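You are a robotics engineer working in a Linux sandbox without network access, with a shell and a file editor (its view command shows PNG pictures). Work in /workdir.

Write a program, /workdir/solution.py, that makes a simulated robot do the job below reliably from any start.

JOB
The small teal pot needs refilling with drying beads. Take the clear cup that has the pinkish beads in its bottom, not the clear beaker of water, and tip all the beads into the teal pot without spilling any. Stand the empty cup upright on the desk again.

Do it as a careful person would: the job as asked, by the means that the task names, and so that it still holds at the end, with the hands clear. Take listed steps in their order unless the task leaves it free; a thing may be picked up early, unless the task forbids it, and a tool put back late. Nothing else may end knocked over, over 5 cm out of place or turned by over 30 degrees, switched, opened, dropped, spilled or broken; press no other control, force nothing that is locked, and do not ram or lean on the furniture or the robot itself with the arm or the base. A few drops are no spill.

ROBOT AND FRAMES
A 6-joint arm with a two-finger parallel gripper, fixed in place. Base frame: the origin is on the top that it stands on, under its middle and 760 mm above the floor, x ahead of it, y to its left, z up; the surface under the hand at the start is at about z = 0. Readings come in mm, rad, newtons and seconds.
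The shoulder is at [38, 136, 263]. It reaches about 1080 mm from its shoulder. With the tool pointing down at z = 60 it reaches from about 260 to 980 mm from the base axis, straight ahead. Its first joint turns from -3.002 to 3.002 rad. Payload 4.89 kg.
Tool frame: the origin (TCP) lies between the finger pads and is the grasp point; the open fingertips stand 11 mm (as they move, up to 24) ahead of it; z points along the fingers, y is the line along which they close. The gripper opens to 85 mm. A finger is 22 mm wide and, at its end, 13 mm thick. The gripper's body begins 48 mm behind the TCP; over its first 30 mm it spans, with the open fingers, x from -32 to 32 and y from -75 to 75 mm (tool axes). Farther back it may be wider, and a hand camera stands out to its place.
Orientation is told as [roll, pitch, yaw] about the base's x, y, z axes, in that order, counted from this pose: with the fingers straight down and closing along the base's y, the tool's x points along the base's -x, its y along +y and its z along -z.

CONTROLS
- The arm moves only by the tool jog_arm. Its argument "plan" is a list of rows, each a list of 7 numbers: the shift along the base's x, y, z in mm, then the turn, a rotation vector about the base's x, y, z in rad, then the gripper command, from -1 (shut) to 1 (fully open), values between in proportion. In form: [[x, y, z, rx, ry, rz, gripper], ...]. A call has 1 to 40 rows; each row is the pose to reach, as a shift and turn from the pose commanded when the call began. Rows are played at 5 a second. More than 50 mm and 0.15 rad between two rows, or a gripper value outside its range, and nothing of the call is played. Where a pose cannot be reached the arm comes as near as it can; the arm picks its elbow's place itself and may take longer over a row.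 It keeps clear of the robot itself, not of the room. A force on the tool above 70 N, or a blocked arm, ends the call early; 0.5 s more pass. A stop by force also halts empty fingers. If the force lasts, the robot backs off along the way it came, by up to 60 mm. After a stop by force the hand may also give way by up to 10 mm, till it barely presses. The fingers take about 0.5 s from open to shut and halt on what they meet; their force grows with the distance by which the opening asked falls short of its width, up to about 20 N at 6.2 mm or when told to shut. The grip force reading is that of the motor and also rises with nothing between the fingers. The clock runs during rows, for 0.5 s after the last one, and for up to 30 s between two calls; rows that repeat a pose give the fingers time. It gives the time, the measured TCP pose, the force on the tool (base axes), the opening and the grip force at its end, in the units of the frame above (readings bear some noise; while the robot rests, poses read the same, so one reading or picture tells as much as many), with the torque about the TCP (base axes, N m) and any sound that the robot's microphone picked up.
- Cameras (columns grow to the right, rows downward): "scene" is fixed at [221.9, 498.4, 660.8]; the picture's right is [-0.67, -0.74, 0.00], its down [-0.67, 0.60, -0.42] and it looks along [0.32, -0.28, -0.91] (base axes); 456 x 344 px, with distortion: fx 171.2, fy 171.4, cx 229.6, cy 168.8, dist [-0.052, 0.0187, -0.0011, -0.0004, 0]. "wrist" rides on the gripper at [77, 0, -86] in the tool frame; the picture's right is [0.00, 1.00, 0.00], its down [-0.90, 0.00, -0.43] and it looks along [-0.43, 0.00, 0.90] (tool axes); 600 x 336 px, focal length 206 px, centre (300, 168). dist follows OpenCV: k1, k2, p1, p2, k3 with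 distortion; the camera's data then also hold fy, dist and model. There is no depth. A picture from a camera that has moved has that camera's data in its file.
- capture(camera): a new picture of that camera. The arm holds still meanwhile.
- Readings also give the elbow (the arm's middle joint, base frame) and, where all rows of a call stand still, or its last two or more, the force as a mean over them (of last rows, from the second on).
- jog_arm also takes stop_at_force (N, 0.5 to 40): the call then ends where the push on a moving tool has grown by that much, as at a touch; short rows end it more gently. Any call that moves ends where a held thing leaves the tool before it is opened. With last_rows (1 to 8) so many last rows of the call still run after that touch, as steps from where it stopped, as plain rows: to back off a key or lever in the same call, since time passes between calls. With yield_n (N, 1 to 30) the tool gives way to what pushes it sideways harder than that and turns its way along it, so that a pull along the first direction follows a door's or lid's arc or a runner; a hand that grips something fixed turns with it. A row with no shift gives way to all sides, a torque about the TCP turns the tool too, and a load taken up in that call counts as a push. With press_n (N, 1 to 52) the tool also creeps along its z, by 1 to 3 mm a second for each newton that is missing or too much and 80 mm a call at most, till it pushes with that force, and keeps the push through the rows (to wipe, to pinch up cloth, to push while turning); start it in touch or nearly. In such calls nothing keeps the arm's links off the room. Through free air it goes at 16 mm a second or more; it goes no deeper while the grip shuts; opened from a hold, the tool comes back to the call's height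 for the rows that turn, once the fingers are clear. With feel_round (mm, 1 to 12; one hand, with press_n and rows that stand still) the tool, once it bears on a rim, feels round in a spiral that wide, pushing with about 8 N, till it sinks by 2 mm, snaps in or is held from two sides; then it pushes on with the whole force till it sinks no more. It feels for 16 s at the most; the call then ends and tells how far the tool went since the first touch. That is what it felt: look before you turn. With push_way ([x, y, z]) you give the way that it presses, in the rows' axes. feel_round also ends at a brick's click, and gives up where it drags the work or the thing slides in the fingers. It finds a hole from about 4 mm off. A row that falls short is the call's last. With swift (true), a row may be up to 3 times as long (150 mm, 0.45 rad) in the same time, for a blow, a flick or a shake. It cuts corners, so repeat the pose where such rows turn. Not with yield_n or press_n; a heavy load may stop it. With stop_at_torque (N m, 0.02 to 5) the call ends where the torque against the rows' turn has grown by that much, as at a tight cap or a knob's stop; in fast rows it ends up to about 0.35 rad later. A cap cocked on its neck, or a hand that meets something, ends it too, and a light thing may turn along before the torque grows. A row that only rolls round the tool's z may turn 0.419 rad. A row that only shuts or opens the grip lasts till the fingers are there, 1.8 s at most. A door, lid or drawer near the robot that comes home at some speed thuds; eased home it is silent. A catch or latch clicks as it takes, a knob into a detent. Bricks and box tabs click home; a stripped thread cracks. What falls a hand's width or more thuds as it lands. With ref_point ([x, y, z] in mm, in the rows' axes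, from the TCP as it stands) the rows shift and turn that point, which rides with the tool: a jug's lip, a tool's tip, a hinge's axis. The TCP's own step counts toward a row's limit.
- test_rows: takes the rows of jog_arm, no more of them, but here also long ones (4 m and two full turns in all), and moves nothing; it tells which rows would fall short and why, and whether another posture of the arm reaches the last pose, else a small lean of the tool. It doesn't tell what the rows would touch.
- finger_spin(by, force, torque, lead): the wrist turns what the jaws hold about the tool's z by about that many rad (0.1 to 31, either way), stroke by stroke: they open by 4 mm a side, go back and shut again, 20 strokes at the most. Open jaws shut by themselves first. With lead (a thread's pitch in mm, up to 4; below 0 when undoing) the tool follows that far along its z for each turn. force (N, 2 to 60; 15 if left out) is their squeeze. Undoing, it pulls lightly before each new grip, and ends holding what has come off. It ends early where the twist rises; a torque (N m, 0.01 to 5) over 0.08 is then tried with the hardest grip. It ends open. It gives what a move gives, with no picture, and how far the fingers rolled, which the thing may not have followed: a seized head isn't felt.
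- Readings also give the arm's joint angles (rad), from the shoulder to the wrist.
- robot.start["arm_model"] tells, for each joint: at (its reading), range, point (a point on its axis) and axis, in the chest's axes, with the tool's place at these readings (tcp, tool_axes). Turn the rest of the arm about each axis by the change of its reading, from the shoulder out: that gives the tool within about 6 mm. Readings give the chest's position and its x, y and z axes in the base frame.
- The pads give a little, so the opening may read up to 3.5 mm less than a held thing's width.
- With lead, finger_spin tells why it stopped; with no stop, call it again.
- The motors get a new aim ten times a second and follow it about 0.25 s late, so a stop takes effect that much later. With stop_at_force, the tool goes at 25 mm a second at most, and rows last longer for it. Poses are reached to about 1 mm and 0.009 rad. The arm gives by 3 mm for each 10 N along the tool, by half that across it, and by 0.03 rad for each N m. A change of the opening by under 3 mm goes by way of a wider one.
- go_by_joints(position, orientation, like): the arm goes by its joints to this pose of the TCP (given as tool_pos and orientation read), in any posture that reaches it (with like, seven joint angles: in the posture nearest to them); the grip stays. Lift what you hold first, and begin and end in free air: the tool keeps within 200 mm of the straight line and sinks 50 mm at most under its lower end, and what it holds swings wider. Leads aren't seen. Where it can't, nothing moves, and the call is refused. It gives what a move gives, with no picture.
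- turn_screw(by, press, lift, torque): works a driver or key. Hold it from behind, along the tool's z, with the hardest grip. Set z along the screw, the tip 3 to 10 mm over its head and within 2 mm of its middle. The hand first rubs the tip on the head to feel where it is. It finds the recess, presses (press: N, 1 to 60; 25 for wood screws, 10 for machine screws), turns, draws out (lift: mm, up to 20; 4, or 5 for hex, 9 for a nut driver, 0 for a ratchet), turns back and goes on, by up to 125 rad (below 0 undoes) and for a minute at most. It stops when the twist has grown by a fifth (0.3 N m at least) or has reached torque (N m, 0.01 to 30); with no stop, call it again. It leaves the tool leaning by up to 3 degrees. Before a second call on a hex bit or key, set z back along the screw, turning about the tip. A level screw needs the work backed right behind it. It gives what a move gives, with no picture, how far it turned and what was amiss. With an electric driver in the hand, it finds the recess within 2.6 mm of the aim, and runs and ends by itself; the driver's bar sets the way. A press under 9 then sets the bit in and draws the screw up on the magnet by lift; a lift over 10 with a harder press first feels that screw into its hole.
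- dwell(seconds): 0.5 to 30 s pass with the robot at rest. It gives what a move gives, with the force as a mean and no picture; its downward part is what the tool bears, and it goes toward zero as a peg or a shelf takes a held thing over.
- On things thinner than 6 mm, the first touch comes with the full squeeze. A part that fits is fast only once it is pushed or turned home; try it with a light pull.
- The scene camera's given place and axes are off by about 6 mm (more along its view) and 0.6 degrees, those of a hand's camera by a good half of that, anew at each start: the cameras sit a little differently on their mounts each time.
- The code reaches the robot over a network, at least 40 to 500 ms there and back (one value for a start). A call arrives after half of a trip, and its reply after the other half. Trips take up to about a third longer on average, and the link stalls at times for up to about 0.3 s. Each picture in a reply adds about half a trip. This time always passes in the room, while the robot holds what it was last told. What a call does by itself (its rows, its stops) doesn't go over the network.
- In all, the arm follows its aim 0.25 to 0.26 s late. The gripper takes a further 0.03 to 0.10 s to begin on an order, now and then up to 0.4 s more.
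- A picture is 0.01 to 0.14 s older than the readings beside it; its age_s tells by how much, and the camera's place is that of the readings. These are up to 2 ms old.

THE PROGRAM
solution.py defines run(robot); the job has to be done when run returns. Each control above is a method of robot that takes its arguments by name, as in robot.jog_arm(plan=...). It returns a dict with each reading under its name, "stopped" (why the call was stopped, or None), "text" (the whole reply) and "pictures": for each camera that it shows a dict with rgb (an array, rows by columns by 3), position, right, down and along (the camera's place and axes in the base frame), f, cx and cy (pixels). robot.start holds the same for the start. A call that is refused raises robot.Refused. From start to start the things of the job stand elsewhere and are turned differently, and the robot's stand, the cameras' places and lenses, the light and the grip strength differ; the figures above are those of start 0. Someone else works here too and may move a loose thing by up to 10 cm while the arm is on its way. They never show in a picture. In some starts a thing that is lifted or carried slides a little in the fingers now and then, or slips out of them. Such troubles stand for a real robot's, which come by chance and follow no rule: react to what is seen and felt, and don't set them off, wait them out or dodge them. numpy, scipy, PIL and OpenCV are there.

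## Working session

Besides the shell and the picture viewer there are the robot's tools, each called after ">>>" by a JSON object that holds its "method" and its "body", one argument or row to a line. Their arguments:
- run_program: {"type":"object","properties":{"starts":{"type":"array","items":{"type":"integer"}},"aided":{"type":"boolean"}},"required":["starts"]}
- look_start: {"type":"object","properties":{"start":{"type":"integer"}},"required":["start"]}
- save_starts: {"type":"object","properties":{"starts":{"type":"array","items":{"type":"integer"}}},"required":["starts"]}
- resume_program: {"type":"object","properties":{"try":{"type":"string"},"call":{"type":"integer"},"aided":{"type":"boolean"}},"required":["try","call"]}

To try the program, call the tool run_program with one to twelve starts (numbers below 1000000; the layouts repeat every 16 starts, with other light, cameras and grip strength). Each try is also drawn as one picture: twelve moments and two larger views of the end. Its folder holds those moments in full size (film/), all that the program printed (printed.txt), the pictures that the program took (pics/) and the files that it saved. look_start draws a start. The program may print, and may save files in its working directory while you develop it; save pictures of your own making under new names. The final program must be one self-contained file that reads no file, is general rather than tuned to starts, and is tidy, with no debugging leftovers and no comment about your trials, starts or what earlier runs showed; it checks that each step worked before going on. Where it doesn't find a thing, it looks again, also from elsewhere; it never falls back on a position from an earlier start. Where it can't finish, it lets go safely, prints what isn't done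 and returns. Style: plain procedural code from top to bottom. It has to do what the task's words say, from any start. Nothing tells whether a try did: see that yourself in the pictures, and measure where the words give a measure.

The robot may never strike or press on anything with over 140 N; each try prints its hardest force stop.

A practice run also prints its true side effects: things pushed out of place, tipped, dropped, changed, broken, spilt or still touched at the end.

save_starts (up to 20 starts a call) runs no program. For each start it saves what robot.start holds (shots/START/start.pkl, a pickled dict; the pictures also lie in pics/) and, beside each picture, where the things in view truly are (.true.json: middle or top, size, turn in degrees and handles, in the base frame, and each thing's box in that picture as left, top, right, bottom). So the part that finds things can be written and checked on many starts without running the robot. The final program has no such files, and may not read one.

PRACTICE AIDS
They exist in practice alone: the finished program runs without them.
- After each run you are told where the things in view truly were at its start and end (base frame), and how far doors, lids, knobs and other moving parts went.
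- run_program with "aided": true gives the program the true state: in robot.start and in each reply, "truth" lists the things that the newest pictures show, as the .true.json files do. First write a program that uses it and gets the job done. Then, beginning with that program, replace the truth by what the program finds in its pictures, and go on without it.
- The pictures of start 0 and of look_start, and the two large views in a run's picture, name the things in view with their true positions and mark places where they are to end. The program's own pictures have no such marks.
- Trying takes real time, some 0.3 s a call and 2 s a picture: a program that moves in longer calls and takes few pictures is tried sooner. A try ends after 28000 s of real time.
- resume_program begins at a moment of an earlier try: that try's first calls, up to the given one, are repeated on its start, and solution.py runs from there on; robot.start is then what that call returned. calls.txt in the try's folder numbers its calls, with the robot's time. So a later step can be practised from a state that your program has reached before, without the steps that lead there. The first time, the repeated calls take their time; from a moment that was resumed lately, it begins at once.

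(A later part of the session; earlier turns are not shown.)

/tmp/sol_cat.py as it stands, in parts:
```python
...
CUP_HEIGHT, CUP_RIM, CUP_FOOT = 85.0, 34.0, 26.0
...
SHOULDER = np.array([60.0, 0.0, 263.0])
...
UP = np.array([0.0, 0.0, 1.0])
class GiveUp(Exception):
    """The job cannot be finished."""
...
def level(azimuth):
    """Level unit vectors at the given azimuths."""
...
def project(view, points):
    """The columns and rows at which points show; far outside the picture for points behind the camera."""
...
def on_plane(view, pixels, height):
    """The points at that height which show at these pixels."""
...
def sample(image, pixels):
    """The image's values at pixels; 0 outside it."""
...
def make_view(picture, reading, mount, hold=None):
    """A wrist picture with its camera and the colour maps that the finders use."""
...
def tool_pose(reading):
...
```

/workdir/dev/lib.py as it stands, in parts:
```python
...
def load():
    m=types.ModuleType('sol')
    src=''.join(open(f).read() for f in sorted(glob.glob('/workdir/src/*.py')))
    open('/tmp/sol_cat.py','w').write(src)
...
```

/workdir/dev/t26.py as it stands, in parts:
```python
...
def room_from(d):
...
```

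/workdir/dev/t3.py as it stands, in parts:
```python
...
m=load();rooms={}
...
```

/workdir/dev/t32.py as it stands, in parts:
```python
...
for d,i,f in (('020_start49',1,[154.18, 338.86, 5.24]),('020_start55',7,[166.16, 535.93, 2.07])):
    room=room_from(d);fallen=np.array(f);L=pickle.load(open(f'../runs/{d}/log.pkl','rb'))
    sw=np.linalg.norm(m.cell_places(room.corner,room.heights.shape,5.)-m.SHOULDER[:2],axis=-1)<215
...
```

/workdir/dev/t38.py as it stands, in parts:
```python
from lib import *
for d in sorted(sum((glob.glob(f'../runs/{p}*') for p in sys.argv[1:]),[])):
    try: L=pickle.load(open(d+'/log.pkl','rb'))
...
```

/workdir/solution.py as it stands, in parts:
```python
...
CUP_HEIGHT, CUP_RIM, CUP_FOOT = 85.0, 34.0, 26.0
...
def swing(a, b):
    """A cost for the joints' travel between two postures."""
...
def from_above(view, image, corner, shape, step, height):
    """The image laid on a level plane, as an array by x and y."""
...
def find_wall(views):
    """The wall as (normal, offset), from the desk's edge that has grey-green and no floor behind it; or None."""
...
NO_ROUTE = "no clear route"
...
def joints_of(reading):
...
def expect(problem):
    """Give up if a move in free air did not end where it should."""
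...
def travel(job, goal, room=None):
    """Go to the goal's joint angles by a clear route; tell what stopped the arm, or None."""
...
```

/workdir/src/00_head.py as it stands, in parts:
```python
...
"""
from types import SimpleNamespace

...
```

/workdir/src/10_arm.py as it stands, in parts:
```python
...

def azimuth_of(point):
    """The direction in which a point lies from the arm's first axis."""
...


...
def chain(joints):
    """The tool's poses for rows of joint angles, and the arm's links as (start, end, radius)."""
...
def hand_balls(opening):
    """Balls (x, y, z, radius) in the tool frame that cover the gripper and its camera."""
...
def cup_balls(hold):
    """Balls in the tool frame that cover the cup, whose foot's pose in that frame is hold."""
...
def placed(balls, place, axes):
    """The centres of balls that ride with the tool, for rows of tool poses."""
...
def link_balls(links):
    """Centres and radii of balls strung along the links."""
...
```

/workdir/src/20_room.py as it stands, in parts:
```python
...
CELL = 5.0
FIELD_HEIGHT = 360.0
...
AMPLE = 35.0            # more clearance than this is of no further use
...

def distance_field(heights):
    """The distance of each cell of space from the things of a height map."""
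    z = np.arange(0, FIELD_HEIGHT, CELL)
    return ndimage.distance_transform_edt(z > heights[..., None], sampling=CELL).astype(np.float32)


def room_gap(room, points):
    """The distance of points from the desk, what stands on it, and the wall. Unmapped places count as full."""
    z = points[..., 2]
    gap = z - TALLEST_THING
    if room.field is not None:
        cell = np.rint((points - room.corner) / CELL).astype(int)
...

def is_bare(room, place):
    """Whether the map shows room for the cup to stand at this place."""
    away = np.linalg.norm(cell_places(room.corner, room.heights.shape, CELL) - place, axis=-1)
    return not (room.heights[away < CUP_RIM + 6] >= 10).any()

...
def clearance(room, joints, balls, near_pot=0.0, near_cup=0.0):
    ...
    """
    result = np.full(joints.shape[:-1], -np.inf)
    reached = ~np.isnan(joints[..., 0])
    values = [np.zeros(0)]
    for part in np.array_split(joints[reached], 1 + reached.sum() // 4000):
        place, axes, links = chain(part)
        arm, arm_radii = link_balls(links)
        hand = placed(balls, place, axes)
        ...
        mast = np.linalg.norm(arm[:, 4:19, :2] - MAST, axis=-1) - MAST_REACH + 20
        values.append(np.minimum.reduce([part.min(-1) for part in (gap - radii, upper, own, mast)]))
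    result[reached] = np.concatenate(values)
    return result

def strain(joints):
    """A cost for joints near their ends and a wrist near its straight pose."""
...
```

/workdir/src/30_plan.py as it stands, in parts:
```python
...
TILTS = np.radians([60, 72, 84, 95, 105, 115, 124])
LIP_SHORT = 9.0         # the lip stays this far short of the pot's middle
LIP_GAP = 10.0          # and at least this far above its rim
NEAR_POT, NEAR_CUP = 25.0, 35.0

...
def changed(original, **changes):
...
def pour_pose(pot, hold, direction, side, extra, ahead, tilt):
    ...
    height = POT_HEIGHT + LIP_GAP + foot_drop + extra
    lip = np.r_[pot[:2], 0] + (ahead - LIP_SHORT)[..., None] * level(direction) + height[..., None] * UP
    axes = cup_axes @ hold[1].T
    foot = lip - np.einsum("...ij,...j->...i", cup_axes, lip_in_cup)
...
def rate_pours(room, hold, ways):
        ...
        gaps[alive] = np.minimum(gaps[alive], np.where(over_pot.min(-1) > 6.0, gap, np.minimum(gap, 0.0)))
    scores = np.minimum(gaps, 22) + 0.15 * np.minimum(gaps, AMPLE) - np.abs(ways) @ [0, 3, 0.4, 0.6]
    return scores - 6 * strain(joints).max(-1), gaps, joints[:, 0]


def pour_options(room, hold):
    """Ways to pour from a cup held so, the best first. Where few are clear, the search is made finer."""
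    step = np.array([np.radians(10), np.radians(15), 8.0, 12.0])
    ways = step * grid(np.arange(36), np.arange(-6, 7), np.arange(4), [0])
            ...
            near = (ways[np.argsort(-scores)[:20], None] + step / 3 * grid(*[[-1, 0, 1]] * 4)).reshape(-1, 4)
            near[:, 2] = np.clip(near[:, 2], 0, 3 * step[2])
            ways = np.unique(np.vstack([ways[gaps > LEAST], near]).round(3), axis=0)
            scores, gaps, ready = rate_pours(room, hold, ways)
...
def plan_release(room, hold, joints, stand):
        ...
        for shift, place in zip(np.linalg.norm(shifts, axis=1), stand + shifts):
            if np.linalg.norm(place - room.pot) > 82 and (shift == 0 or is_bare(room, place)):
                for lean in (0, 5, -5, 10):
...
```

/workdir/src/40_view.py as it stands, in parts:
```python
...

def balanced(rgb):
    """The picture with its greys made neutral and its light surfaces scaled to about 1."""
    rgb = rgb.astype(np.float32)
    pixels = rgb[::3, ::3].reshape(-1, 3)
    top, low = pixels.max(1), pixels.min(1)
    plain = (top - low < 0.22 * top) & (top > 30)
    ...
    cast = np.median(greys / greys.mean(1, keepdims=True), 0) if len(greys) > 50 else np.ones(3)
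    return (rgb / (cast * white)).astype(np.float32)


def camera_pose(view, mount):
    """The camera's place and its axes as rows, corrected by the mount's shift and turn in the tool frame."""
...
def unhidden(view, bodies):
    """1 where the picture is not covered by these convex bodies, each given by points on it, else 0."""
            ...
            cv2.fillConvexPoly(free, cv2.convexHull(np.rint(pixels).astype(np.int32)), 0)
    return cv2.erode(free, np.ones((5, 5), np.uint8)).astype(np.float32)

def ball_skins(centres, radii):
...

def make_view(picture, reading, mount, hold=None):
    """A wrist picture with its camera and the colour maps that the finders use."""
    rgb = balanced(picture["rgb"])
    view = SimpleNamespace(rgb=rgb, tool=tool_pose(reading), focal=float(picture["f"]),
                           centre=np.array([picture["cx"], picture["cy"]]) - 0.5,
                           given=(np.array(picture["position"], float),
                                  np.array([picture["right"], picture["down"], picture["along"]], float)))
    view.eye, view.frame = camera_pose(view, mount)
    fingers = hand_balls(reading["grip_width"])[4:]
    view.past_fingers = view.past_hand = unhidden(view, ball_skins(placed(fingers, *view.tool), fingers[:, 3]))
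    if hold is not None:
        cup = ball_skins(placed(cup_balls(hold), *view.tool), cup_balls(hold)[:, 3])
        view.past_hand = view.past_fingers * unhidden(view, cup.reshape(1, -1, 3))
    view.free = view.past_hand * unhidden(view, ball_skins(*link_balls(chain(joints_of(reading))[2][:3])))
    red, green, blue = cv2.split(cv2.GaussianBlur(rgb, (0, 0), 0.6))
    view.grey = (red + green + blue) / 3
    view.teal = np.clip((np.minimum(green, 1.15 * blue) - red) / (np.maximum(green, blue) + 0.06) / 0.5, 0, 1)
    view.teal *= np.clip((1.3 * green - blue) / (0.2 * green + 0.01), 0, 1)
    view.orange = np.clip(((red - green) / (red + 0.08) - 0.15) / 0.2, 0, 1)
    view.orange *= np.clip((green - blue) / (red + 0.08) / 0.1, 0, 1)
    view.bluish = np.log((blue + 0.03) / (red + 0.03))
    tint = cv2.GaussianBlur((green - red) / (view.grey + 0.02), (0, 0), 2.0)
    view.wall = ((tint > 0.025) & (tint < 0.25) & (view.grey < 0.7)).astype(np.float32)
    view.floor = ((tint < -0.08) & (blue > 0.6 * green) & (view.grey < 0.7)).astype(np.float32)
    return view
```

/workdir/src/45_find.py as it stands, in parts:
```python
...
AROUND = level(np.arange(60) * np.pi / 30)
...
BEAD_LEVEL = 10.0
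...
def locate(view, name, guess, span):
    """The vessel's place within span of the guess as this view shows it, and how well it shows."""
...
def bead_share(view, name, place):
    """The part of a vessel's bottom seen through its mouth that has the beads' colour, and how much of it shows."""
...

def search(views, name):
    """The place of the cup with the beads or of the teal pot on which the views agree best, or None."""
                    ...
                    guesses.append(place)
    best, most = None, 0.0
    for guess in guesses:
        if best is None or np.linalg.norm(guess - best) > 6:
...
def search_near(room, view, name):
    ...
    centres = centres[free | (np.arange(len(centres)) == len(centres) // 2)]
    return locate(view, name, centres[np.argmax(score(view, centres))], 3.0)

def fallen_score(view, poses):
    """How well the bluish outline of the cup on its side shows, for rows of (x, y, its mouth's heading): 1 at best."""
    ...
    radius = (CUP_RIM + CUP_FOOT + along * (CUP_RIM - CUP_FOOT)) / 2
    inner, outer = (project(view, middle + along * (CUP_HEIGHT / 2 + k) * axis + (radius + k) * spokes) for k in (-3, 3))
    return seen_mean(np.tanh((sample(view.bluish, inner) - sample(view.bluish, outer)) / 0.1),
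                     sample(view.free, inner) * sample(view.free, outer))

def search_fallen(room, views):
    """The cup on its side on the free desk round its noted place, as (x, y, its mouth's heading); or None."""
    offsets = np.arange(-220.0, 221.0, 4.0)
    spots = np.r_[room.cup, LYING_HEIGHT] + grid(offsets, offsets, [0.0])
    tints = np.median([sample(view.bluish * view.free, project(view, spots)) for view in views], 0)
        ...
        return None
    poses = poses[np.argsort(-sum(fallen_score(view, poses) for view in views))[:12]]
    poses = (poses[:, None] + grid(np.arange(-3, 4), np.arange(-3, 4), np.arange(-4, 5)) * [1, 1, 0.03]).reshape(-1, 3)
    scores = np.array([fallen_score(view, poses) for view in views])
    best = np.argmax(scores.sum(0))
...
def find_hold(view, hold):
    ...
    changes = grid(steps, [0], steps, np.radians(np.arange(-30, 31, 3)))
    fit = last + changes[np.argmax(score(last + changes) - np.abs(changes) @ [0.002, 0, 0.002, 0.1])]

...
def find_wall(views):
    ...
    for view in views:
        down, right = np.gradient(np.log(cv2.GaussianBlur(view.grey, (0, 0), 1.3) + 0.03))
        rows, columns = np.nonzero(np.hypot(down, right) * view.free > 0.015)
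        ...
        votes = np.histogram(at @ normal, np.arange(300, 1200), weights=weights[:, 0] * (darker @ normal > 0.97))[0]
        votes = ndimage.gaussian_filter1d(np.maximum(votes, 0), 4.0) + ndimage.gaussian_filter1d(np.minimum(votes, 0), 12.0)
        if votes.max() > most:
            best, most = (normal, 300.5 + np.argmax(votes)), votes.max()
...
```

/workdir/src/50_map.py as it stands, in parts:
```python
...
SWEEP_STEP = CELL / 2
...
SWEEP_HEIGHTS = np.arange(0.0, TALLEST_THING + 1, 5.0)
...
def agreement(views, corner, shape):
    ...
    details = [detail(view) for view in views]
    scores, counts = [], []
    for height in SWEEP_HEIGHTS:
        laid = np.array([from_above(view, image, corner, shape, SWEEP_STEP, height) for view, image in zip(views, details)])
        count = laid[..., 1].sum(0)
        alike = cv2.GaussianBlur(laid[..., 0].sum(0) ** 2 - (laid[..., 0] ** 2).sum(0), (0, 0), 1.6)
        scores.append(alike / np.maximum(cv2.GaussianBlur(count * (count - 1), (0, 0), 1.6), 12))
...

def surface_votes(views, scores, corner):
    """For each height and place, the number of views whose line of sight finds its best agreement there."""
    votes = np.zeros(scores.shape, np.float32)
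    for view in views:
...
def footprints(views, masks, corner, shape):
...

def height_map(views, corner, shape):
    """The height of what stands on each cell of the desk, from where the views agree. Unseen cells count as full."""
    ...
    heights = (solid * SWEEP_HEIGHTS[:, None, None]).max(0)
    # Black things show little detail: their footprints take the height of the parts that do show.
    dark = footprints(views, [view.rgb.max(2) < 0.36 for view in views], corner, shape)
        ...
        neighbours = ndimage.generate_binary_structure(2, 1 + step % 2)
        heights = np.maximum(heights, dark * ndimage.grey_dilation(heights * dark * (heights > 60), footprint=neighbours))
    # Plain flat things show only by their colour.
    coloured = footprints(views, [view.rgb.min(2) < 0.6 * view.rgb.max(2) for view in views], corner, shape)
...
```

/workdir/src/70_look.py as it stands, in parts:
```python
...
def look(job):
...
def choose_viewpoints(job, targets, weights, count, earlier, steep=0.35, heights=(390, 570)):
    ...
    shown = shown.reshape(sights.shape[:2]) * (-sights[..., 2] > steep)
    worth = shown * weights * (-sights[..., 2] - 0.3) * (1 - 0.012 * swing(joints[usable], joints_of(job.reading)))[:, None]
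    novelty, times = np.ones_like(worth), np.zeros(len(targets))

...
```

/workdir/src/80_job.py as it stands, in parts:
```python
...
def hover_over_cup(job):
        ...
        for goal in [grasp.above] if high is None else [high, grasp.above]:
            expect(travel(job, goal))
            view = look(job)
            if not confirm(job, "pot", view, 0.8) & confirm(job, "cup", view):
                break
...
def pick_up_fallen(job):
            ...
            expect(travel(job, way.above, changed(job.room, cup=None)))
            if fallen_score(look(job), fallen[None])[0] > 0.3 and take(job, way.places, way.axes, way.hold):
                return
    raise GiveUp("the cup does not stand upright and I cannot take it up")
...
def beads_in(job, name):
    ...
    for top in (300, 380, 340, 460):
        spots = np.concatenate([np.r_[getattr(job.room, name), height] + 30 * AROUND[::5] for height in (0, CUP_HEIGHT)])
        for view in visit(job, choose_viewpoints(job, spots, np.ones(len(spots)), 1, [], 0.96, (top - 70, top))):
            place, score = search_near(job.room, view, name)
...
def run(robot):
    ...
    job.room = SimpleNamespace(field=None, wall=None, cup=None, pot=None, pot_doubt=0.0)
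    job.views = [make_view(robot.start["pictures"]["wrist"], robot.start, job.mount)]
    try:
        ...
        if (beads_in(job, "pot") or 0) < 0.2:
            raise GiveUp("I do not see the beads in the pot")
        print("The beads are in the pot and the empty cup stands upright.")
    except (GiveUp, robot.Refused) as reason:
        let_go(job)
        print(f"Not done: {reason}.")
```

View /workdir/dev/a.png

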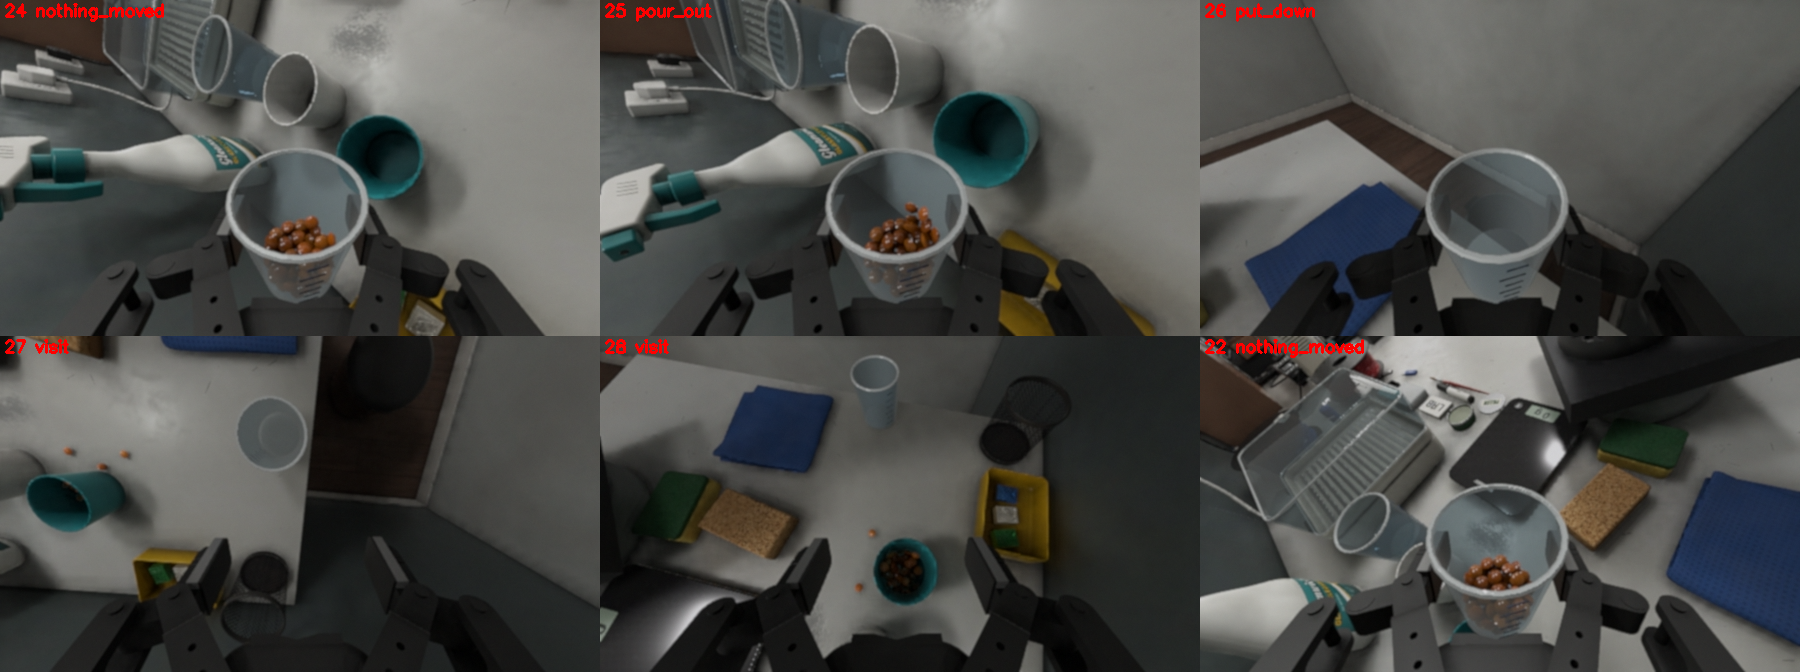

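```bash
cd /workdir && python - <<'E'
p='src/30_plan.py';s=open(p).read()
s=s.replace('''LIP_SHORT = 9.0         # the lip stays this far short of the pot's middle
LIP_GAP = 10.0          # and at least this far above its rim
''','''LIP_GAP = 10.0          # the lip stays at least this far above the pot's rim
LIP_SHORT = 11.0        # and this far short of its middle, since the beads fly forward,
THROW = 0.22            # and shorter by this share of any extra height
''')
s=s.replace('''    lip = np.r_[pot[:2], 0] + (ahead - LIP_SHORT)[..., None] * level(direction) + height[..., None] * UP
''','''    short = LIP_SHORT + THROW * extra - ahead
    lip = np.r_[pot[:2], 0] - short[..., None] * level(direction) + height[..., None] * UP
''')
s=s.replace('''    scores = np.minimum(gaps, 22) + 0.15 * np.minimum(gaps, AMPLE) - np.abs(ways) @ [0, 3, 0.4, 0.6]
    return scores - 6 * strain(joints).max(-1), gaps, joints[:, 0]
''','''    spill_risk = np.abs(ways) @ [0, 3, 0.25, 0] + 0.35 * (np.abs(ways) @ [0, 0, THROW, 1]) ** 2
    scores = np.minimum(gaps, 22) + 0.15 * np.minimum(gaps, AMPLE) - spill_risk - 6 * strain(joints).max(-1)
    return scores, gaps, joints[:, 0]
''')
s=s.replace('''np.radians(15), 8.0, 12.0])''','''np.radians(15), 8.0, 15.0])''')
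s=s.replace('''            near[:, 2] = np.clip(near[:, 2], 0, 3 * step[2])
''','''            near[:, 2:] = np.clip(near[:, 2:], [0, -5], [24, 5])
''')
open(p,'w').write(s)

p='src/45_find.py';s=open(p).read()
a=s.index('def search(views, name)');b=s.index('    best, most = None, 0.0\n    for guess in guesses')
s=s[:a]+'''def patches(view, colour, height, areas):
    """Where patches of a colour lie, if they are at that height and then have an area within these limits."""
    mask = (getattr(view, colour) * view.free > 0.4).astype(np.uint8)
    _, _, stats, middles = cv2.connectedComponentsWithStats(cv2.morphologyEx(mask, cv2.MORPH_CLOSE, np.ones((3, 3))))
    places = on_plane(view, middles[1:], height)
    sizes = stats[1:, 4] * ((places - view.eye) @ view.frame[2] / view.focal) ** 2
    return places[(sizes > areas[0]) & (sizes < areas[1]) & (np.linalg.norm(places - SHOULDER, axis=1) < 1100)]


def count_spilt(room, view):
    """The number of beads that the view shows lying on the bare, light desk round the pot."""
    return sum(45 < np.linalg.norm(place[:2] - room.pot) < 200 and is_bare(room, place[:2], 20.0)
               and np.median(sample(view.grey * (1 - view.orange), project(view, place + 13 * AROUND))) > 0.5
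               for place in patches(view, "orange", 3.0, (30, 300)))


def search(views, name):
    """The place of the cup with the beads or of the teal pot on which the views agree best, or None."""
    looks = ("orange", BEAD_LEVEL, (120, 3000)) if name == "cup" else ("teal", 45.0, (1500, 9000))
    guesses = []
    for view in views:
        for guess in patches(view, *looks):
            place, score = locate(view, name, guess, 22.0)
            if score > 0.4 and (name == "pot" or bead_share(view, name, place)[0] > 0.2):
                guesses.append(place)
'''+s[b:]
open(p,'w').write(s)
p='src/20_room.py';s=open(p).read()
s=s.replace('''def is_bare(room, place):
    """Whether the map shows room for the cup to stand at this place."""''','''def is_bare(room, place, radius):
    """Whether the map shows nothing on the desk this far round a place."""''').replace('away < CUP_RIM + 6]','away < radius]')
open(p,'w').write(s)
p='src/30_plan.py';s=open(p).read()
s=s.replace('is_bare(room, place))','is_bare(room, place, CUP_RIM + 6))');open(p,'w').write(s)
p='src/80_job.py';s=open(p).read()
s=s.replace('''            raise GiveUp("I do not see the beads in the pot")
''','''            raise GiveUp("I do not see the beads in the pot")
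        if count_spilt(job.room, job.views[-1]) > 0:
            raise GiveUp("the cup stands empty, but I see spilt beads beside the pot")
''');open(p,'w').write(s)
E
cd dev; cat > t41.py <<'E'
from t26 import *
for d in sorted(sum((glob.glob(f'../runs/{p}*') for p in ('016','018','02')),[])):
    d=d[8:];room=room_from(d);L=pickle.load(open(f'../runs/{d}/log.pkl','rb'));r=L[-1][1]
    v=m.make_view(r['pictures']['wrist'],r,room.mount);P=m.patches(v,'orange',3.,(30,300))
    near=[p for p in P if 45<np.linalg.norm(p[:2]-room.pot)<200]
    print(d[-2:],m.count_spilt(room,v),len(near),[(bool(m.is_bare(room,p[:2],20)),round(float(np.median(m.sample(v.grey*(1-v.orange),m.project(v,p+13*m.AROUND)))),2)) for p in near if m.is_bare(room,p[:2],8)],end=' | ')
E
python t41.py; echo; OMP_NUM_THREADS=1 python t3.py
```

```text
31 0 0 [] | 36 0 9 [(False, 0.35), (False, 0.35)] | 39 0 9 [] | 41 0 0 [] | 42 0 2 [] | 43 0 0 [] | 44 0 6 [] | 45 0 0 [] | 32 0 0 [] | 35 0 0 [] | 37 0 2 [] | 46 0 2 [] | 49 0 3 [] | 50 0 2 [] | 52 0 6 [] | 55 0 2 [] | 60 0 9 [] | 49 0 4 [] | 55 0 6 [] | 65 0 0 [] | 68 0 0 [] | 75 0 2 [] | 81 0 2 [] | 84 0 4 [] | 85 0 3 [] | 87 0 4 [] | 89 1 5 [(False, 0.99), (True, 1.05)] | 
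0 slope 37 head 0 gap 22 | dir 345 side 0 extra 0.0 gap 25 swing 1.9 2.1s | shift 0 gap 22 swing 1.9 0.3s
1 slope 24 head 352 gap 39 | dir 255 side -30 extra 0.0 gap 20 swing 3.2 4.1s | shift 0 gap 39 swing 3.2 0.4s
2 slope 24 head 352 gap 39 | dir 275 side -30 extra 0.0 gap 24 swing 3.3 2.4s | shift 0 gap 39 swing 3.3 0.3s
3 slope 44 head 60 gap 38 | dir 135 side 60 extra 8.0 gap 27 swing 2.2 2.1s | shift 0 gap 38 swing 2.2 0.3s
4 slope 37 head 52 gap 38 | dir 115 side 45 extra 8.0 gap 24 swing 2.7 2.3s | shift 0 gap 38 swing 2.7 0.3s
5 slope 24 head 0 gap 39 | dir 285 side -30 extra 0.0 gap 24 swing 3.1 2.2s | shift 0 gap 39 swing 3.1 0.3s
6 slope 24 head 52 gap 39 | dir 355 side -30 extra 0.0 gap 21 swing 2.7 2.1s | shift 0 gap 39 swing 2.7 0.3s
7 slope 30 head 172 gap 31 | dir 155 side 0 extra 0.0 gap 23 swing 2.5 2.0s | shift 0 gap 31 swing 2.5 0.4s
8 slope 30 head 188 gap 23 | dir 195 side 0 extra 0.0 gap 33 swing 1.7 2.4s | shift 0 gap 23 swing 1.7 0.3s
9 slope 24 head 352 gap 36 | dir 278 side -35 extra 0.0 gap 19 swing 3.0 4.4s | shift 0 gap 36 swing 3.0 0.4s
10 slope 12 head 202 gap 19 | dir 135 side 55 extra 10.666 gap 10 swing 7.4 6.2s | shift 0 gap 19 swing 7.4 1.3s
11 slope 24 head 345 gap 39 | dir 145 side 45 extra 5.333 gap 24 swing 7.8 7.6s | shift 0 gap 39 swing 7.8 1.1s
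12 slope 44 head 22 gap 35 | dir 125 side 60 extra 8.0 gap 30 swing 2.5 2.0s | shift 0 gap 35 swing 2.5 0.2s
13 slope 24 head 75 gap 19 | dir 135 side 75 extra 18.667 gap 8 swing 2.2 3.5s | shift 90 gap 26 swing 2.0 0.4s
14 slope 24 head 38 gap 39 | dir 145 side 45 extra 5.333 gap 20 swing 8.0 7.5s | shift 0 gap 26 swing 7.9 3.0s
15 slope 44 head 60 gap 34 | dir 125 side 60 extra 8.0 gap 32 swing 1.7 1.6s | shift 0 gap 34 swing 1.7 0.2s
```

```bash
cd /workdir && python - <<'E'
def rep(p,*pairs):
    s=open(p).read()
    for a,b in pairs:
        assert a in s,(p,a)
        s=s.replace(a,b)
    open(p,'w').write(s)
rep('src/45_find.py',
('''    inner, outer = (project(view, middle + along * (CUP_HEIGHT / 2 + k) * axis + (radius + k) * spokes) for k in (-3, 3))
''','''    inner, outer = (project(view, middle + along * (CUP_HEIGHT / 2 + k) * axis + (radius + k) * spokes)
                    for k in (-3, 3))
'''),
('''        votes = ndimage.gaussian_filter1d(np.maximum(votes, 0), 4.0) + ndimage.gaussian_filter1d(np.minimum(votes, 0), 12.0)
''','''        votes = (ndimage.gaussian_filter1d(np.maximum(votes, 0), 4.0)
                 + ndimage.gaussian_filter1d(np.minimum(votes, 0), 12.0))
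'''))
rep('src/50_map.py',
('''        laid = np.array([from_above(view, image, corner, shape, SWEEP_STEP, height) for view, image in zip(views, details)])
''','''        laid = np.array([from_above(view, image, corner, shape, SWEEP_STEP, height)
                         for view, image in zip(views, details)])
'''),
('''        heights = np.maximum(heights, dark * ndimage.grey_dilation(heights * dark * (heights > 60), footprint=neighbours))
''','''        spread = ndimage.grey_dilation(heights * dark * (heights > 60), footprint=neighbours)
        heights = np.maximum(heights, dark * spread)
'''))
rep('src/70_look.py',
('''    worth = shown * weights * (-sights[..., 2] - 0.3) * (1 - 0.012 * swing(joints[usable], joints_of(job.reading)))[:, None]
''','''    nearness = 1 - 0.012 * swing(joints[usable], joints_of(job.reading))
    worth = shown * weights * (-sights[..., 2] - 0.3) * nearness[:, None]
'''))
rep('src/80_job.py',
('''        spots = np.concatenate([np.r_[getattr(job.room, name), height] + 30 * AROUND[::5] for height in (0, CUP_HEIGHT)])
''','''        spots = np.vstack([np.r_[getattr(job.room, name), height] + 30 * AROUND[::5] for height in (0, CUP_HEIGHT)])
'''),
('''            expect(travel(job, goal))
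            view = look(job)
            if not confirm''','''            problem = travel(job, goal)
            if problem == NO_ROUTE and goal is high:
                continue
            expect(problem)
            view = look(job)
            if not confirm'''))
import glob
fs=sorted(glob.glob('src/*.py'))
for i,f in enumerate(fs):
    s=open(f).read().strip('\n')
    open(f,'w').write(('\n\n' if i else '')+s+'\n')
E
cat src/*.py > solution.py; awk 'length>120{print FILENAME": "FNR": "length}' solution.py; python - <<'E'
import ast,re,collections
s=open('/workdir/solution.py').read();t=ast.parse(s)
loads=collections.Counter(n.id for n in ast.walk(t) if isinstance(n,ast.Name) and isinstance(n.ctx,ast.Load))
for n in t.body:
    names=[n.name] if isinstance(n,(ast.FunctionDef,ast.ClassDef)) else [x.id for x in ast.walk(n) if isinstance(x,ast.Name) and isinstance(x.ctx,ast.Store)] if isinstance(n,ast.Assign) else [a.asname or a.name for a in getattr(n,'names',[])]
    for x in names:
        if not loads[x]: print('unused',x)
for f in ast.walk(t):
    if isinstance(f,ast.FunctionDef):
        st={n.id for n in ast.walk(f) if isinstance(n,ast.Name) and isinstance(n.ctx,ast.Store)}|{a.arg for a in f.args.args}
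        ld={n.id for n in ast.walk(f) if isinstance(n,ast.Name) and isinstance(n.ctx,ast.Load)}
        if st-ld-{'_'}: print(f.name,st-ld)
print(len(s.split('\n')), re.findall(r'\n{4,}',s), re.findall(r'truth|open\(|pickle',s))
E
```

```text
unused run
1393 [] []
```

>>> {"method": "run_program", "body": {
  "starts": [96,97,98,99,100,101,102,103,104,105,106,107]
}}

```text
start 96: the simulator could not run this start; take another

start 97: the simulator could not run this start; take another

start 98: the simulator could not run this start; take another

start 99: the simulator could not run this start; take another

start 100: the simulator could not run this start; take another

start 101: the simulator could not run this start; take another

start 102: the simulator could not run this start; take another

start 103: the simulator could not run this start; take another

start 104: the program did not end by itself; ended at 80 s after 36 calls; force stops 0; side effects: none; picture: runs/024_start104/film.png
truly, at the start (base frame, mm): desiccant cup middle [136.0, 569.0, 43.0], turned -16.0 degrees; desiccant pot middle [182.0, 426.0, 30.0], turned 104.0 degrees; spray bottle trigger middle [466.0, 390.0, 225.0], turned to -0.0 degrees (shut 0.0, open 20.0); masking tape middle [388.0, 505.0, 515.0], turned 124.0 degrees; spray bottle middle [491.0, 364.0, 135.0], turned -45.0 degrees; dryer lid middle [513.0, 75.0, 124.0], turned to -0.0 degrees (shut 0.0, open 95.0); water beaker middle [400.0, 265.0, 55.0], turned -45.0 degrees; brush cup middle [332.0, 332.0, 38.0], turned -45.0 degrees; safety goggles middle [381.0, 500.0, 679.0], turned 135.0 degrees; filament dryer middle [519.0, 81.0, 36.0], turned -45.0 degrees; dryer plug middle [820.0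, 84.0, 221.0], turned -45.0 degrees
truly, at the end (base frame, mm): desiccant cup middle [136.0, 569.0, 43.0], turned -16.0 degrees; desiccant pot middle [182.0, 426.0, 30.0], turned 104.0 degrees
truly, parts that move: spray bottle trigger turns from 0 (shut) to 20 (open) degrees: -0 at the start, -0 to -0 on the way, -0 at the end; dryer lid turns from 0 (shut) to 95 (open) degrees: -0 at the start, -0 to -0 on the way, -0 at the end; bench scale tare button slides from 0 (shut) to 2 (open) mm: -0 at the start, -0 to -0 on the way, -0 at the end

start 105: the simulator could not run this start; take another

start 106: the simulator could not run this start; take another

start 107: the simulator could not run this start; take another
```

```bash
cd /workdir; ls -d runs/024*; ls -la runs/024_start104; cat runs/024_start104/printed.txt; tail -4 runs/024_start104/calls.txt | cut -c1-200; free -m; df -h /workdir /tmp | cat; du -sh runs dev; cat /sys/fs/cgroup/memory.max /sys/fs/cgroup/memory.events /sys/fs/cgroup/memory.peak 2>/dev/null; ps aux --sort=-rss | head -5 | cut -c1-150
```

```text
runs/024_start100
runs/024_start101
runs/024_start102
runs/024_start103
runs/024_start104
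runs/024_start105
runs/024_start106
runs/024_start107
runs/024_start96
runs/024_start97
runs/024_start98
runs/024_start99
total 1468
drwxr-xr-x  4 agent agent    4096 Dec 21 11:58 .
drwxr-xr-x 80 agent agent    4096 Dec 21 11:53 ..
-rw-r--r--  1 agent agent     634 Jan  1  1970 calls.txt
drwxr-xr-x  2 agent agent    4096 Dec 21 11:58 film
-rw-r--r--  1 agent agent 1412581 Jan  1  1970 film.png
drwxr-xr-x  2 agent agent    4096 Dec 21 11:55 pics
-rw-r--r--  1 agent agent       0 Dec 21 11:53 printed.txt
-rw-r--r--  1 agent agent   69142 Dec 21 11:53 solution.py
33 74.1 s jog_arm
34 74.4 s capture
35 79.1 s jog_arm
36 79.4 s capture
               total        used        free      shared  buff/cache   available
Mem:            3987         281        3780          13          98        3705
Swap:              0           0           0
Filesystem      Size  Used Avail Use% Mounted on
/dev/vda        252G  3.3G   78G   4% /
/dev/vda        252G  3.3G   78G   4% /
1.6G	runs
90M	dev
USER       PID %CPU %MEM    VSZ   RSS TTY      STAT START   TIME COMMAND
root         1  0.3  0.2  62540 11680 ?        S<Ll 09:31   0:29 /process_api --firecracker-init --addr 0.0.0.0:2024 --max-ws-buffer-size 32768 --bloc
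agent     8713 50.0  0.1   7112  4232 ?        R    12:05   0:00 ps aux --sort=-rss
agent     8715  0.0  0.0   7696  3440 ?        S    12:05   0:00 cut -c1-150
```

```bash
cd /workdir && cp -r src dev/src_024 && grep -n "past_fingers\|past_hand\|\.free\|\.wall\b\|\.floor\|\.bluish\|\.rgb" src/*.py | grep -v "room.wall" | cut -c1-170
```

```text
src/40_view.py:60:    free = np.zeros(view.rgb.shape[:2], np.uint8)
src/40_view.py:81:    view.past_fingers = view.past_hand = unhidden(view, ball_skins(placed(fingers, *view.tool), fingers[:, 3]))
src/40_view.py:84:        view.past_hand = view.past_fingers * unhidden(view, cup.reshape(1, -1, 3))
src/40_view.py:85:    view.free = view.past_hand * unhidden(view, ball_skins(*link_balls(chain(joints_of(reading))[2][:3])))
src/40_view.py:92:    view.bluish = np.log((blue + 0.03) / (red + 0.03))
src/40_view.py:94:    view.wall = ((tint > 0.025) & (tint < 0.25) & (view.grey < 0.7)).astype(np.float32)
src/40_view.py:95:    view.floor = ((tint < -0.08) & (blue > 0.6 * green) & (view.grey < 0.7)).astype(np.float32)
src/45_find.py:28:    return seen_mean(values, sample(view.free, ring))
src/45_find.py:40:                     sample(view.free, inner) * sample(view.free, outer))
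src/45_find.py:61:    return float(sample(view.free, project(view, np.r_[place[:2], VESSELS[name][1]] + POT_RIM * AROUND)).mean())
src/45_find.py:69:    shown = sample(view.free, pixels) * (at_mouth < RIM_LINE - 3)
src/45_find.py:75:    mask = (getattr(view, colour) * view.free > 0.4).astype(np.uint8)
src/45_find.py:132:    return seen_mean(np.tanh((sample(view.bluish, inner) - sample(view.bluish, outer)) / 0.1),
src/45_find.py:133:                     sample(view.free, inner) * sample(view.free, outer))
src/45_find.py:140:    tints = np.median([sample(view.bluish * view.free, project(view, spots)) for view in views], 0)
src/45_find.py:156:    shade = np.log(view.rgb + 0.05)
src/45_find.py:182:            profiles = sample(view.rgb, pixels + across[:, None, None] * outward)
src/45_find.py:204:        rows, columns = np.nonzero(np.hypot(down, right) * view.free > 0.015)
src/45_find.py:211:        on_desk = (sample(view.grey * (1 - view.wall), before) > 0.25).all(1) & (np.linalg.norm(at, axis=1) < 1200)
src/45_find.py:212:        backing = (sample(view.wall, behind).mean(1) > 0.7) - 3.0 * (sample(view.floor, behind).mean(1) > 0.7)
src/50_map.py:13:    shade = np.log(view.rgb.mean(2) + 0.06)
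src/50_map.py:15:    free = cv2.erode(view.free, np.ones((7, 7), np.uint8))
src/50_map.py:37:        pixels = 2.0 * np.argwhere(view.free[::2, ::2] > 0)[:, ::-1]
src/50_map.py:54:    laid = sum(from_above(view, np.dstack([mask * view.free, view.free]), corner, shape, SWEEP_STEP, 0.0)
src/50_map.py:68:    dark = footprints(views, [view.rgb.max(2) < 0.36 for view in views], corner, shape)
src/50_map.py:75:    coloured = footprints(views, [view.rgb.min(2) < 0.6 * view.rgb.max(2) for view in views], corner, shape)
src/70_look.py:73:    shown = np.array([sample(view.past_hand, project(camera, targets)) for camera in cameras])
src/70_look.py:85:        count_in(old.eye, sample(old.free, project(old, targets)) * (unit(old.eye - targets)[:, 2] > steep))
```

```bash
cd /workdir && cat > dev/rep.py <<'E'
def rep(p,*pairs):
    s=open(p).read()
    for a,b in pairs:
        assert a in s,(p,a)
        s=s.replace(a,b)
    open(p,'w').write(s)
def between(p,a,b,new):
    s=open(p).read();i=s.index(a);j=s.index(b,i) if b else len(s)
    open(p,'w').write(s[:i]+new+s[j:])
E
python - <<'E'
import sys;sys.path.insert(0,'dev')
from rep import *
rep('src/10_arm.py',('''def azimuth_of(point):''','''def in_parts(function, rows):
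    """The function's values for many rows, worked out a part at a time to spare memory."""
    return np.concatenate([function(part) for part in np.array_split(rows, 1 + len(rows) // 1000)])


def azimuth_of(point):'''))
between('src/20_room.py','def distance_field','def room_gap','''def distance_field(heights):
    """The distance of each cell of space from the things of a height map."""
    z = np.arange(0, FIELD_HEIGHT, CELL, dtype=np.float32)
    field = np.full(heights.shape + z.shape, np.inf, np.float32)
    for height in z[z <= heights.max()]:
        aside = ndimage.distance_transform_edt(heights < height, sampling=CELL).astype(np.float32)
        np.minimum(field, aside[..., None] ** 2 + np.maximum(z - height, 0) ** 2, out=field)
    return np.sqrt(field)


''')
rep('src/20_room.py',('''    result = np.full(joints.shape[:-1], -np.inf)
    reached = ~np.isnan(joints[..., 0])
    values = [np.zeros(0)]
    for part in np.array_split(joints[reached], 1 + reached.sum() // 4000):
        place, axes, links = chain(part)
''','''    def least_gap(rows):
        place, axes, links = chain(rows)
'''),('''        values.append(np.minimum.reduce([part.min(-1) for part in (gap - radii, upper, own, mast)]))
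    result[reached] = np.concatenate(values)
''','''        return np.minimum.reduce([part.min(-1) for part in (gap - radii, upper, own, mast)])

    result = np.full(joints.shape[:-1], -np.inf)
    reached = ~np.isnan(joints[..., 0])
    result[reached] = in_parts(least_gap, joints[reached])
'''))
rep('src/40_view.py',('''def balanced(rgb):
    """The picture with its greys made neutral and its light surfaces scaled to about 1."""
    rgb = rgb.astype(np.float32)
    pixels = rgb[::3, ::3].reshape(-1, 3)
''','''def white_balance(rgb):
    """Gains that make the picture's greys neutral and its light surfaces about 1."""
    pixels = rgb[::3, ::3].reshape(-1, 3).astype(np.float32)
'''),('''    return (rgb / (cast * white)).astype(np.float32)
''','''    return (1 / (cast * white)).astype(np.float32)


def colours(view):
    return view.raw.astype(np.float32) * view.gains


def channels(view):
    """The picture's red, green and blue, slightly smoothed."""
    return cv2.split(cv2.GaussianBlur(colours(view), (0, 0), 0.6))
'''),('view.rgb.shape[:2]','view.raw.shape[:2]'),('np.ones((5, 5), np.uint8)).astype(np.float32)','np.ones((5, 5), np.uint8))'))
between('src/40_view.py','def make_view',None,'''def make_view(picture, reading, mount, hold=None):
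    """A wrist picture with its camera, the part of it that the robot leaves free, and its colour maps."""
    view = SimpleNamespace(raw=picture["rgb"], gains=white_balance(picture["rgb"]), tool=tool_pose(reading),
                           focal=float(picture["f"]), centre=np.array([picture["cx"], picture["cy"]]) - 0.5,
                           given=(np.array(picture["position"], float),
                                  np.array([picture["right"], picture["down"], picture["along"]], float)))
    view.eye, view.frame = camera_pose(view, mount)
    fingers = hand_balls(reading["grip_width"])[4:]
    view.past_hand = unhidden(view, ball_skins(placed(fingers, *view.tool), fingers[:, 3]))
    if hold is not None:
        cup = ball_skins(placed(cup_balls(hold), *view.tool), cup_balls(hold)[:, 3])
        view.past_hand *= unhidden(view, cup.reshape(1, -1, 3))
    arm = ball_skins(*link_balls(chain(joints_of(reading))[2][:3]))
    view.free = (view.past_hand * unhidden(view, arm)).astype(np.float32)
    red, green, blue = channels(view)
    view.grey = (red + green + blue) / 3
    view.teal = np.clip((np.minimum(green, 1.15 * blue) - red) / (np.maximum(green, blue) + 0.06) / 0.5, 0, 1)
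    view.teal *= np.clip((1.3 * green - blue) / (0.2 * green + 0.01), 0, 1)
    view.orange = np.clip(((red - green) / (red + 0.08) - 0.15) / 0.2, 0, 1)
    view.orange *= np.clip((green - blue) / (red + 0.08) / 0.1, 0, 1)
    return view


def with_blueness(view):
    red, _, blue = channels(view)
    return changed(view, bluish=np.log((blue + 0.03) / (red + 0.03)))
''')
rep('src/45_find.py',
('centres[np.argmax(score(view, centres))], 3.0)','centres[np.argmax(in_parts(partial(score, view), centres))], 3.0)'),
('''    offsets = np.arange(-220.0, 221.0, 4.0)
''','''    views, offsets = [with_blueness(view) for view in views], np.arange(-220.0, 221.0, 4.0)
'''),
('sum(fallen_score(view, poses) for view in views))[:12]]','sum(in_parts(partial(fallen_score, view), poses) for view in views))[:12]]'),
('np.array([fallen_score(view, poses) for view in views])','np.array([in_parts(partial(fallen_score, view), poses) for view in views])'),
('    shade = np.log(view.rgb + 0.05)\n','    rgb = colours(view)\n    shade = np.log(rgb + 0.05)\n'),
('sample(view.rgb, pixels + across','sample(rgb, pixels + across'),
('np.argmax(score(last + changes) - np.abs','np.argmax(in_parts(score, last + changes) - np.abs'),
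('''        down, right = np.gradient(''','''        red, green, blue = channels(view)
        tint = cv2.GaussianBlur((green - red) / (view.grey + 0.02), (0, 0), 2.0)
        wall = ((tint > 0.025) & (tint < 0.25) & (view.grey < 0.7)).astype(np.float32)
        floor = ((tint < -0.08) & (blue > 0.6 * green) & (view.grey < 0.7)).astype(np.float32)
        down, right = np.gradient('''),('(1 - view.wall)','(1 - wall)'),('sample(view.wall,','sample(wall,'),('sample(view.floor,','sample(floor,'))
rep('src/00_head.py',('from types import','from functools import partial\nfrom types import'))
rep('src/80_job.py',('''            if fallen_score(look(job), fallen[None])[0] > 0.3 and take(job, way.places, way.axes, way.hold):
''','''            still_there = fallen_score(with_blueness(look(job)), fallen[None])[0] > 0.3
            if still_there and take(job, way.places, way.axes, way.hold):
'''))
rep('src/50_map.py',('view.rgb.mean(2)','colours(view).mean(2)'),
('[view.rgb.max(2) < 0.36 for view in views]','(colours(view).max(2) < 0.36 for view in views)'),
('''footprints(views, [view.rgb.min(2) < 0.6 * view.rgb.max(2) for view in views], corner, shape)''','''footprints(views, (rgb.min(2) < 0.6 * rgb.max(2) for rgb in map(colours, views)), corner, shape)'''),
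('votes = np.zeros(scores.shape, np.float32)','votes = np.zeros(scores.shape, np.uint8)'))
between('src/50_map.py','    scores, counts = [], []','def surface_votes','''    scores = np.zeros(SWEEP_HEIGHTS.shape + shape, np.float32)
    counts = np.zeros(scores.shape, np.uint8)
    for layer, height in enumerate(SWEEP_HEIGHTS):
        total = squares = 0
        for view, image in zip(views, details):
            laid = from_above(view, image, corner, shape, SWEEP_STEP, height)
            total, squares = total + laid, squares + laid[..., 0] ** 2
        count = total[..., 1]
        alike = cv2.GaussianBlur(total[..., 0] ** 2 - squares, (0, 0), 1.6)
        scores[layer] = alike / np.maximum(cv2.GaussianBlur(count * (count - 1), (0, 0), 1.6), 12)
        counts[layer] = count + 0.01
    return scores, counts


''')
between('src/50_map.py','def height_map','    # Black things','''def surface_heights(views, corner, shape):
    """The highest level at which the views agree on a surface, for each place; and how many show each level."""
    scores, counts = agreement(views, corner, shape)
    solid = np.array([(score > 0.25) & (votes >= np.maximum(3, 0.55 * count))
                      for score, votes, count in zip(scores, surface_votes(views, scores, corner), counts)])
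    del scores
    parts = ndimage.label(solid)[0][solid]
    layer, x, y = np.argwhere(solid)[np.bincount(parts)[parts] >= 150].T
    heights = np.zeros(shape)
    np.maximum.at(heights, (x, y), SWEEP_HEIGHTS[layer])
    return heights, counts


def height_map(views, corner, shape):
    """The height of what stands on each cell of the desk, from where the views agree. Unseen cells count as full."""
    shape = 2 * shape[0], 2 * shape[1]
    heights, counts = surface_heights(views, corner, shape)
''')
E
cd dev; sed -i "s/^g=step('grasp'/m.note_vessel(room,'pot',room.pot);room.cup=np.array(truth(int(sys.argv[1].split('start')[1]))['desiccant cup']['centre'][:2]);m.note_vessel(room,'cup',room.cup)\ng=step('grasp'/" t42.py; python t42.py 022_start75 /tmp/h1.npy
```

```text
import 90
log 110
views: now 58 peak 62 rss 179 0.6s
viewpoints: now 59 peak 88 rss 207 1.3s
wall: now 59 peak 117 rss 253 14.5s
map: now 60 peak 131 rss 253 23.7s
field: now 69 peak 79 rss 253 0.6s
grasp: now 70 peak 91 rss 253 17.9s
hold: now 73 peak 85 rss 253 1.1s
near: now 73 peak 80 rss 253 0.5s
fallen: now 73 peak 80 rss 253 1.0s
```

```bash
cd /workdir/dev && cat > t43.py <<'E'
from lib import *
m=load();o=types.ModuleType('o');exec(''.join(open(f).read() for f in sorted(glob.glob('src_024/*.py'))),o.__dict__)
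for d in ('022_start75','016_start45'):
    d='../runs/'+d;rm=pickle.load(open(d+'/room.pkl','rb'));L=pickle.load(open(d+'/log.pkl','rb'))
    n=next(k for k,(t,r) in enumerate(L) if t=='hover_over_cup');out=[]
    for k in (m,o):
        V=[k.make_view(r['pictures']['wrist'],r,rm['mount']) for _,r in L[:n]]
        H=k.height_map(V,rm['corner'],rm['heights'].shape);out.append((H,k.find_wall(V),k.search(V,'cup'),k.search(V,'pot')))
    print((out[0][0]!=out[1][0]).mean(),(abs(out[0][0]-out[1][0])>10).sum(),out[0][1:],out[1][1:],abs(m.distance_field(H)-o.distance_field(H)).max())
E
python t43.py; python t35.py | head -1; cd ..; cat src/*.py > solution.py;  awk 'length>120{print FILENAME": "FNR": "length}' solution.py
```

```text
0.00046280226773111186 5 ((array([0.7, 0.7, 0. ]), np.float64(677.5)), array([187.2, 387.3]), array([393.9, 451.4])) ((array([0.7, 0.7, 0. ]), np.float64(677.5)), array([187.2, 387.3]), array([393.9, 451.4])) 3.0517578e-05
0.0009630400832899531 5 ((array([ 0.7, -0.7,  0. ]), np.float64(676.5)), array([724.2, 180.4]), array([ 677.7, -146.8])) ((array([ 0.7, -0.7,  0. ]), np.float64(676.5)), array([724.2, 180.4]), array([ 677.7, -146.8])) 3.0517578e-05
mean [ 0.9  0.2 -0.3  0.   0.4 31.8  1. ] sd [ 0.1  0.8  0.8  1.5  2.  29.1  0.2]
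```

```bash
cd /workdir && (nohup sh -c 'for i in $(seq 900); do free -m | awk "/Mem/{print \$3}"; sleep 2; done' > /tmp/mem.log 2>&1 &) ; echo started
```

```text
started
```

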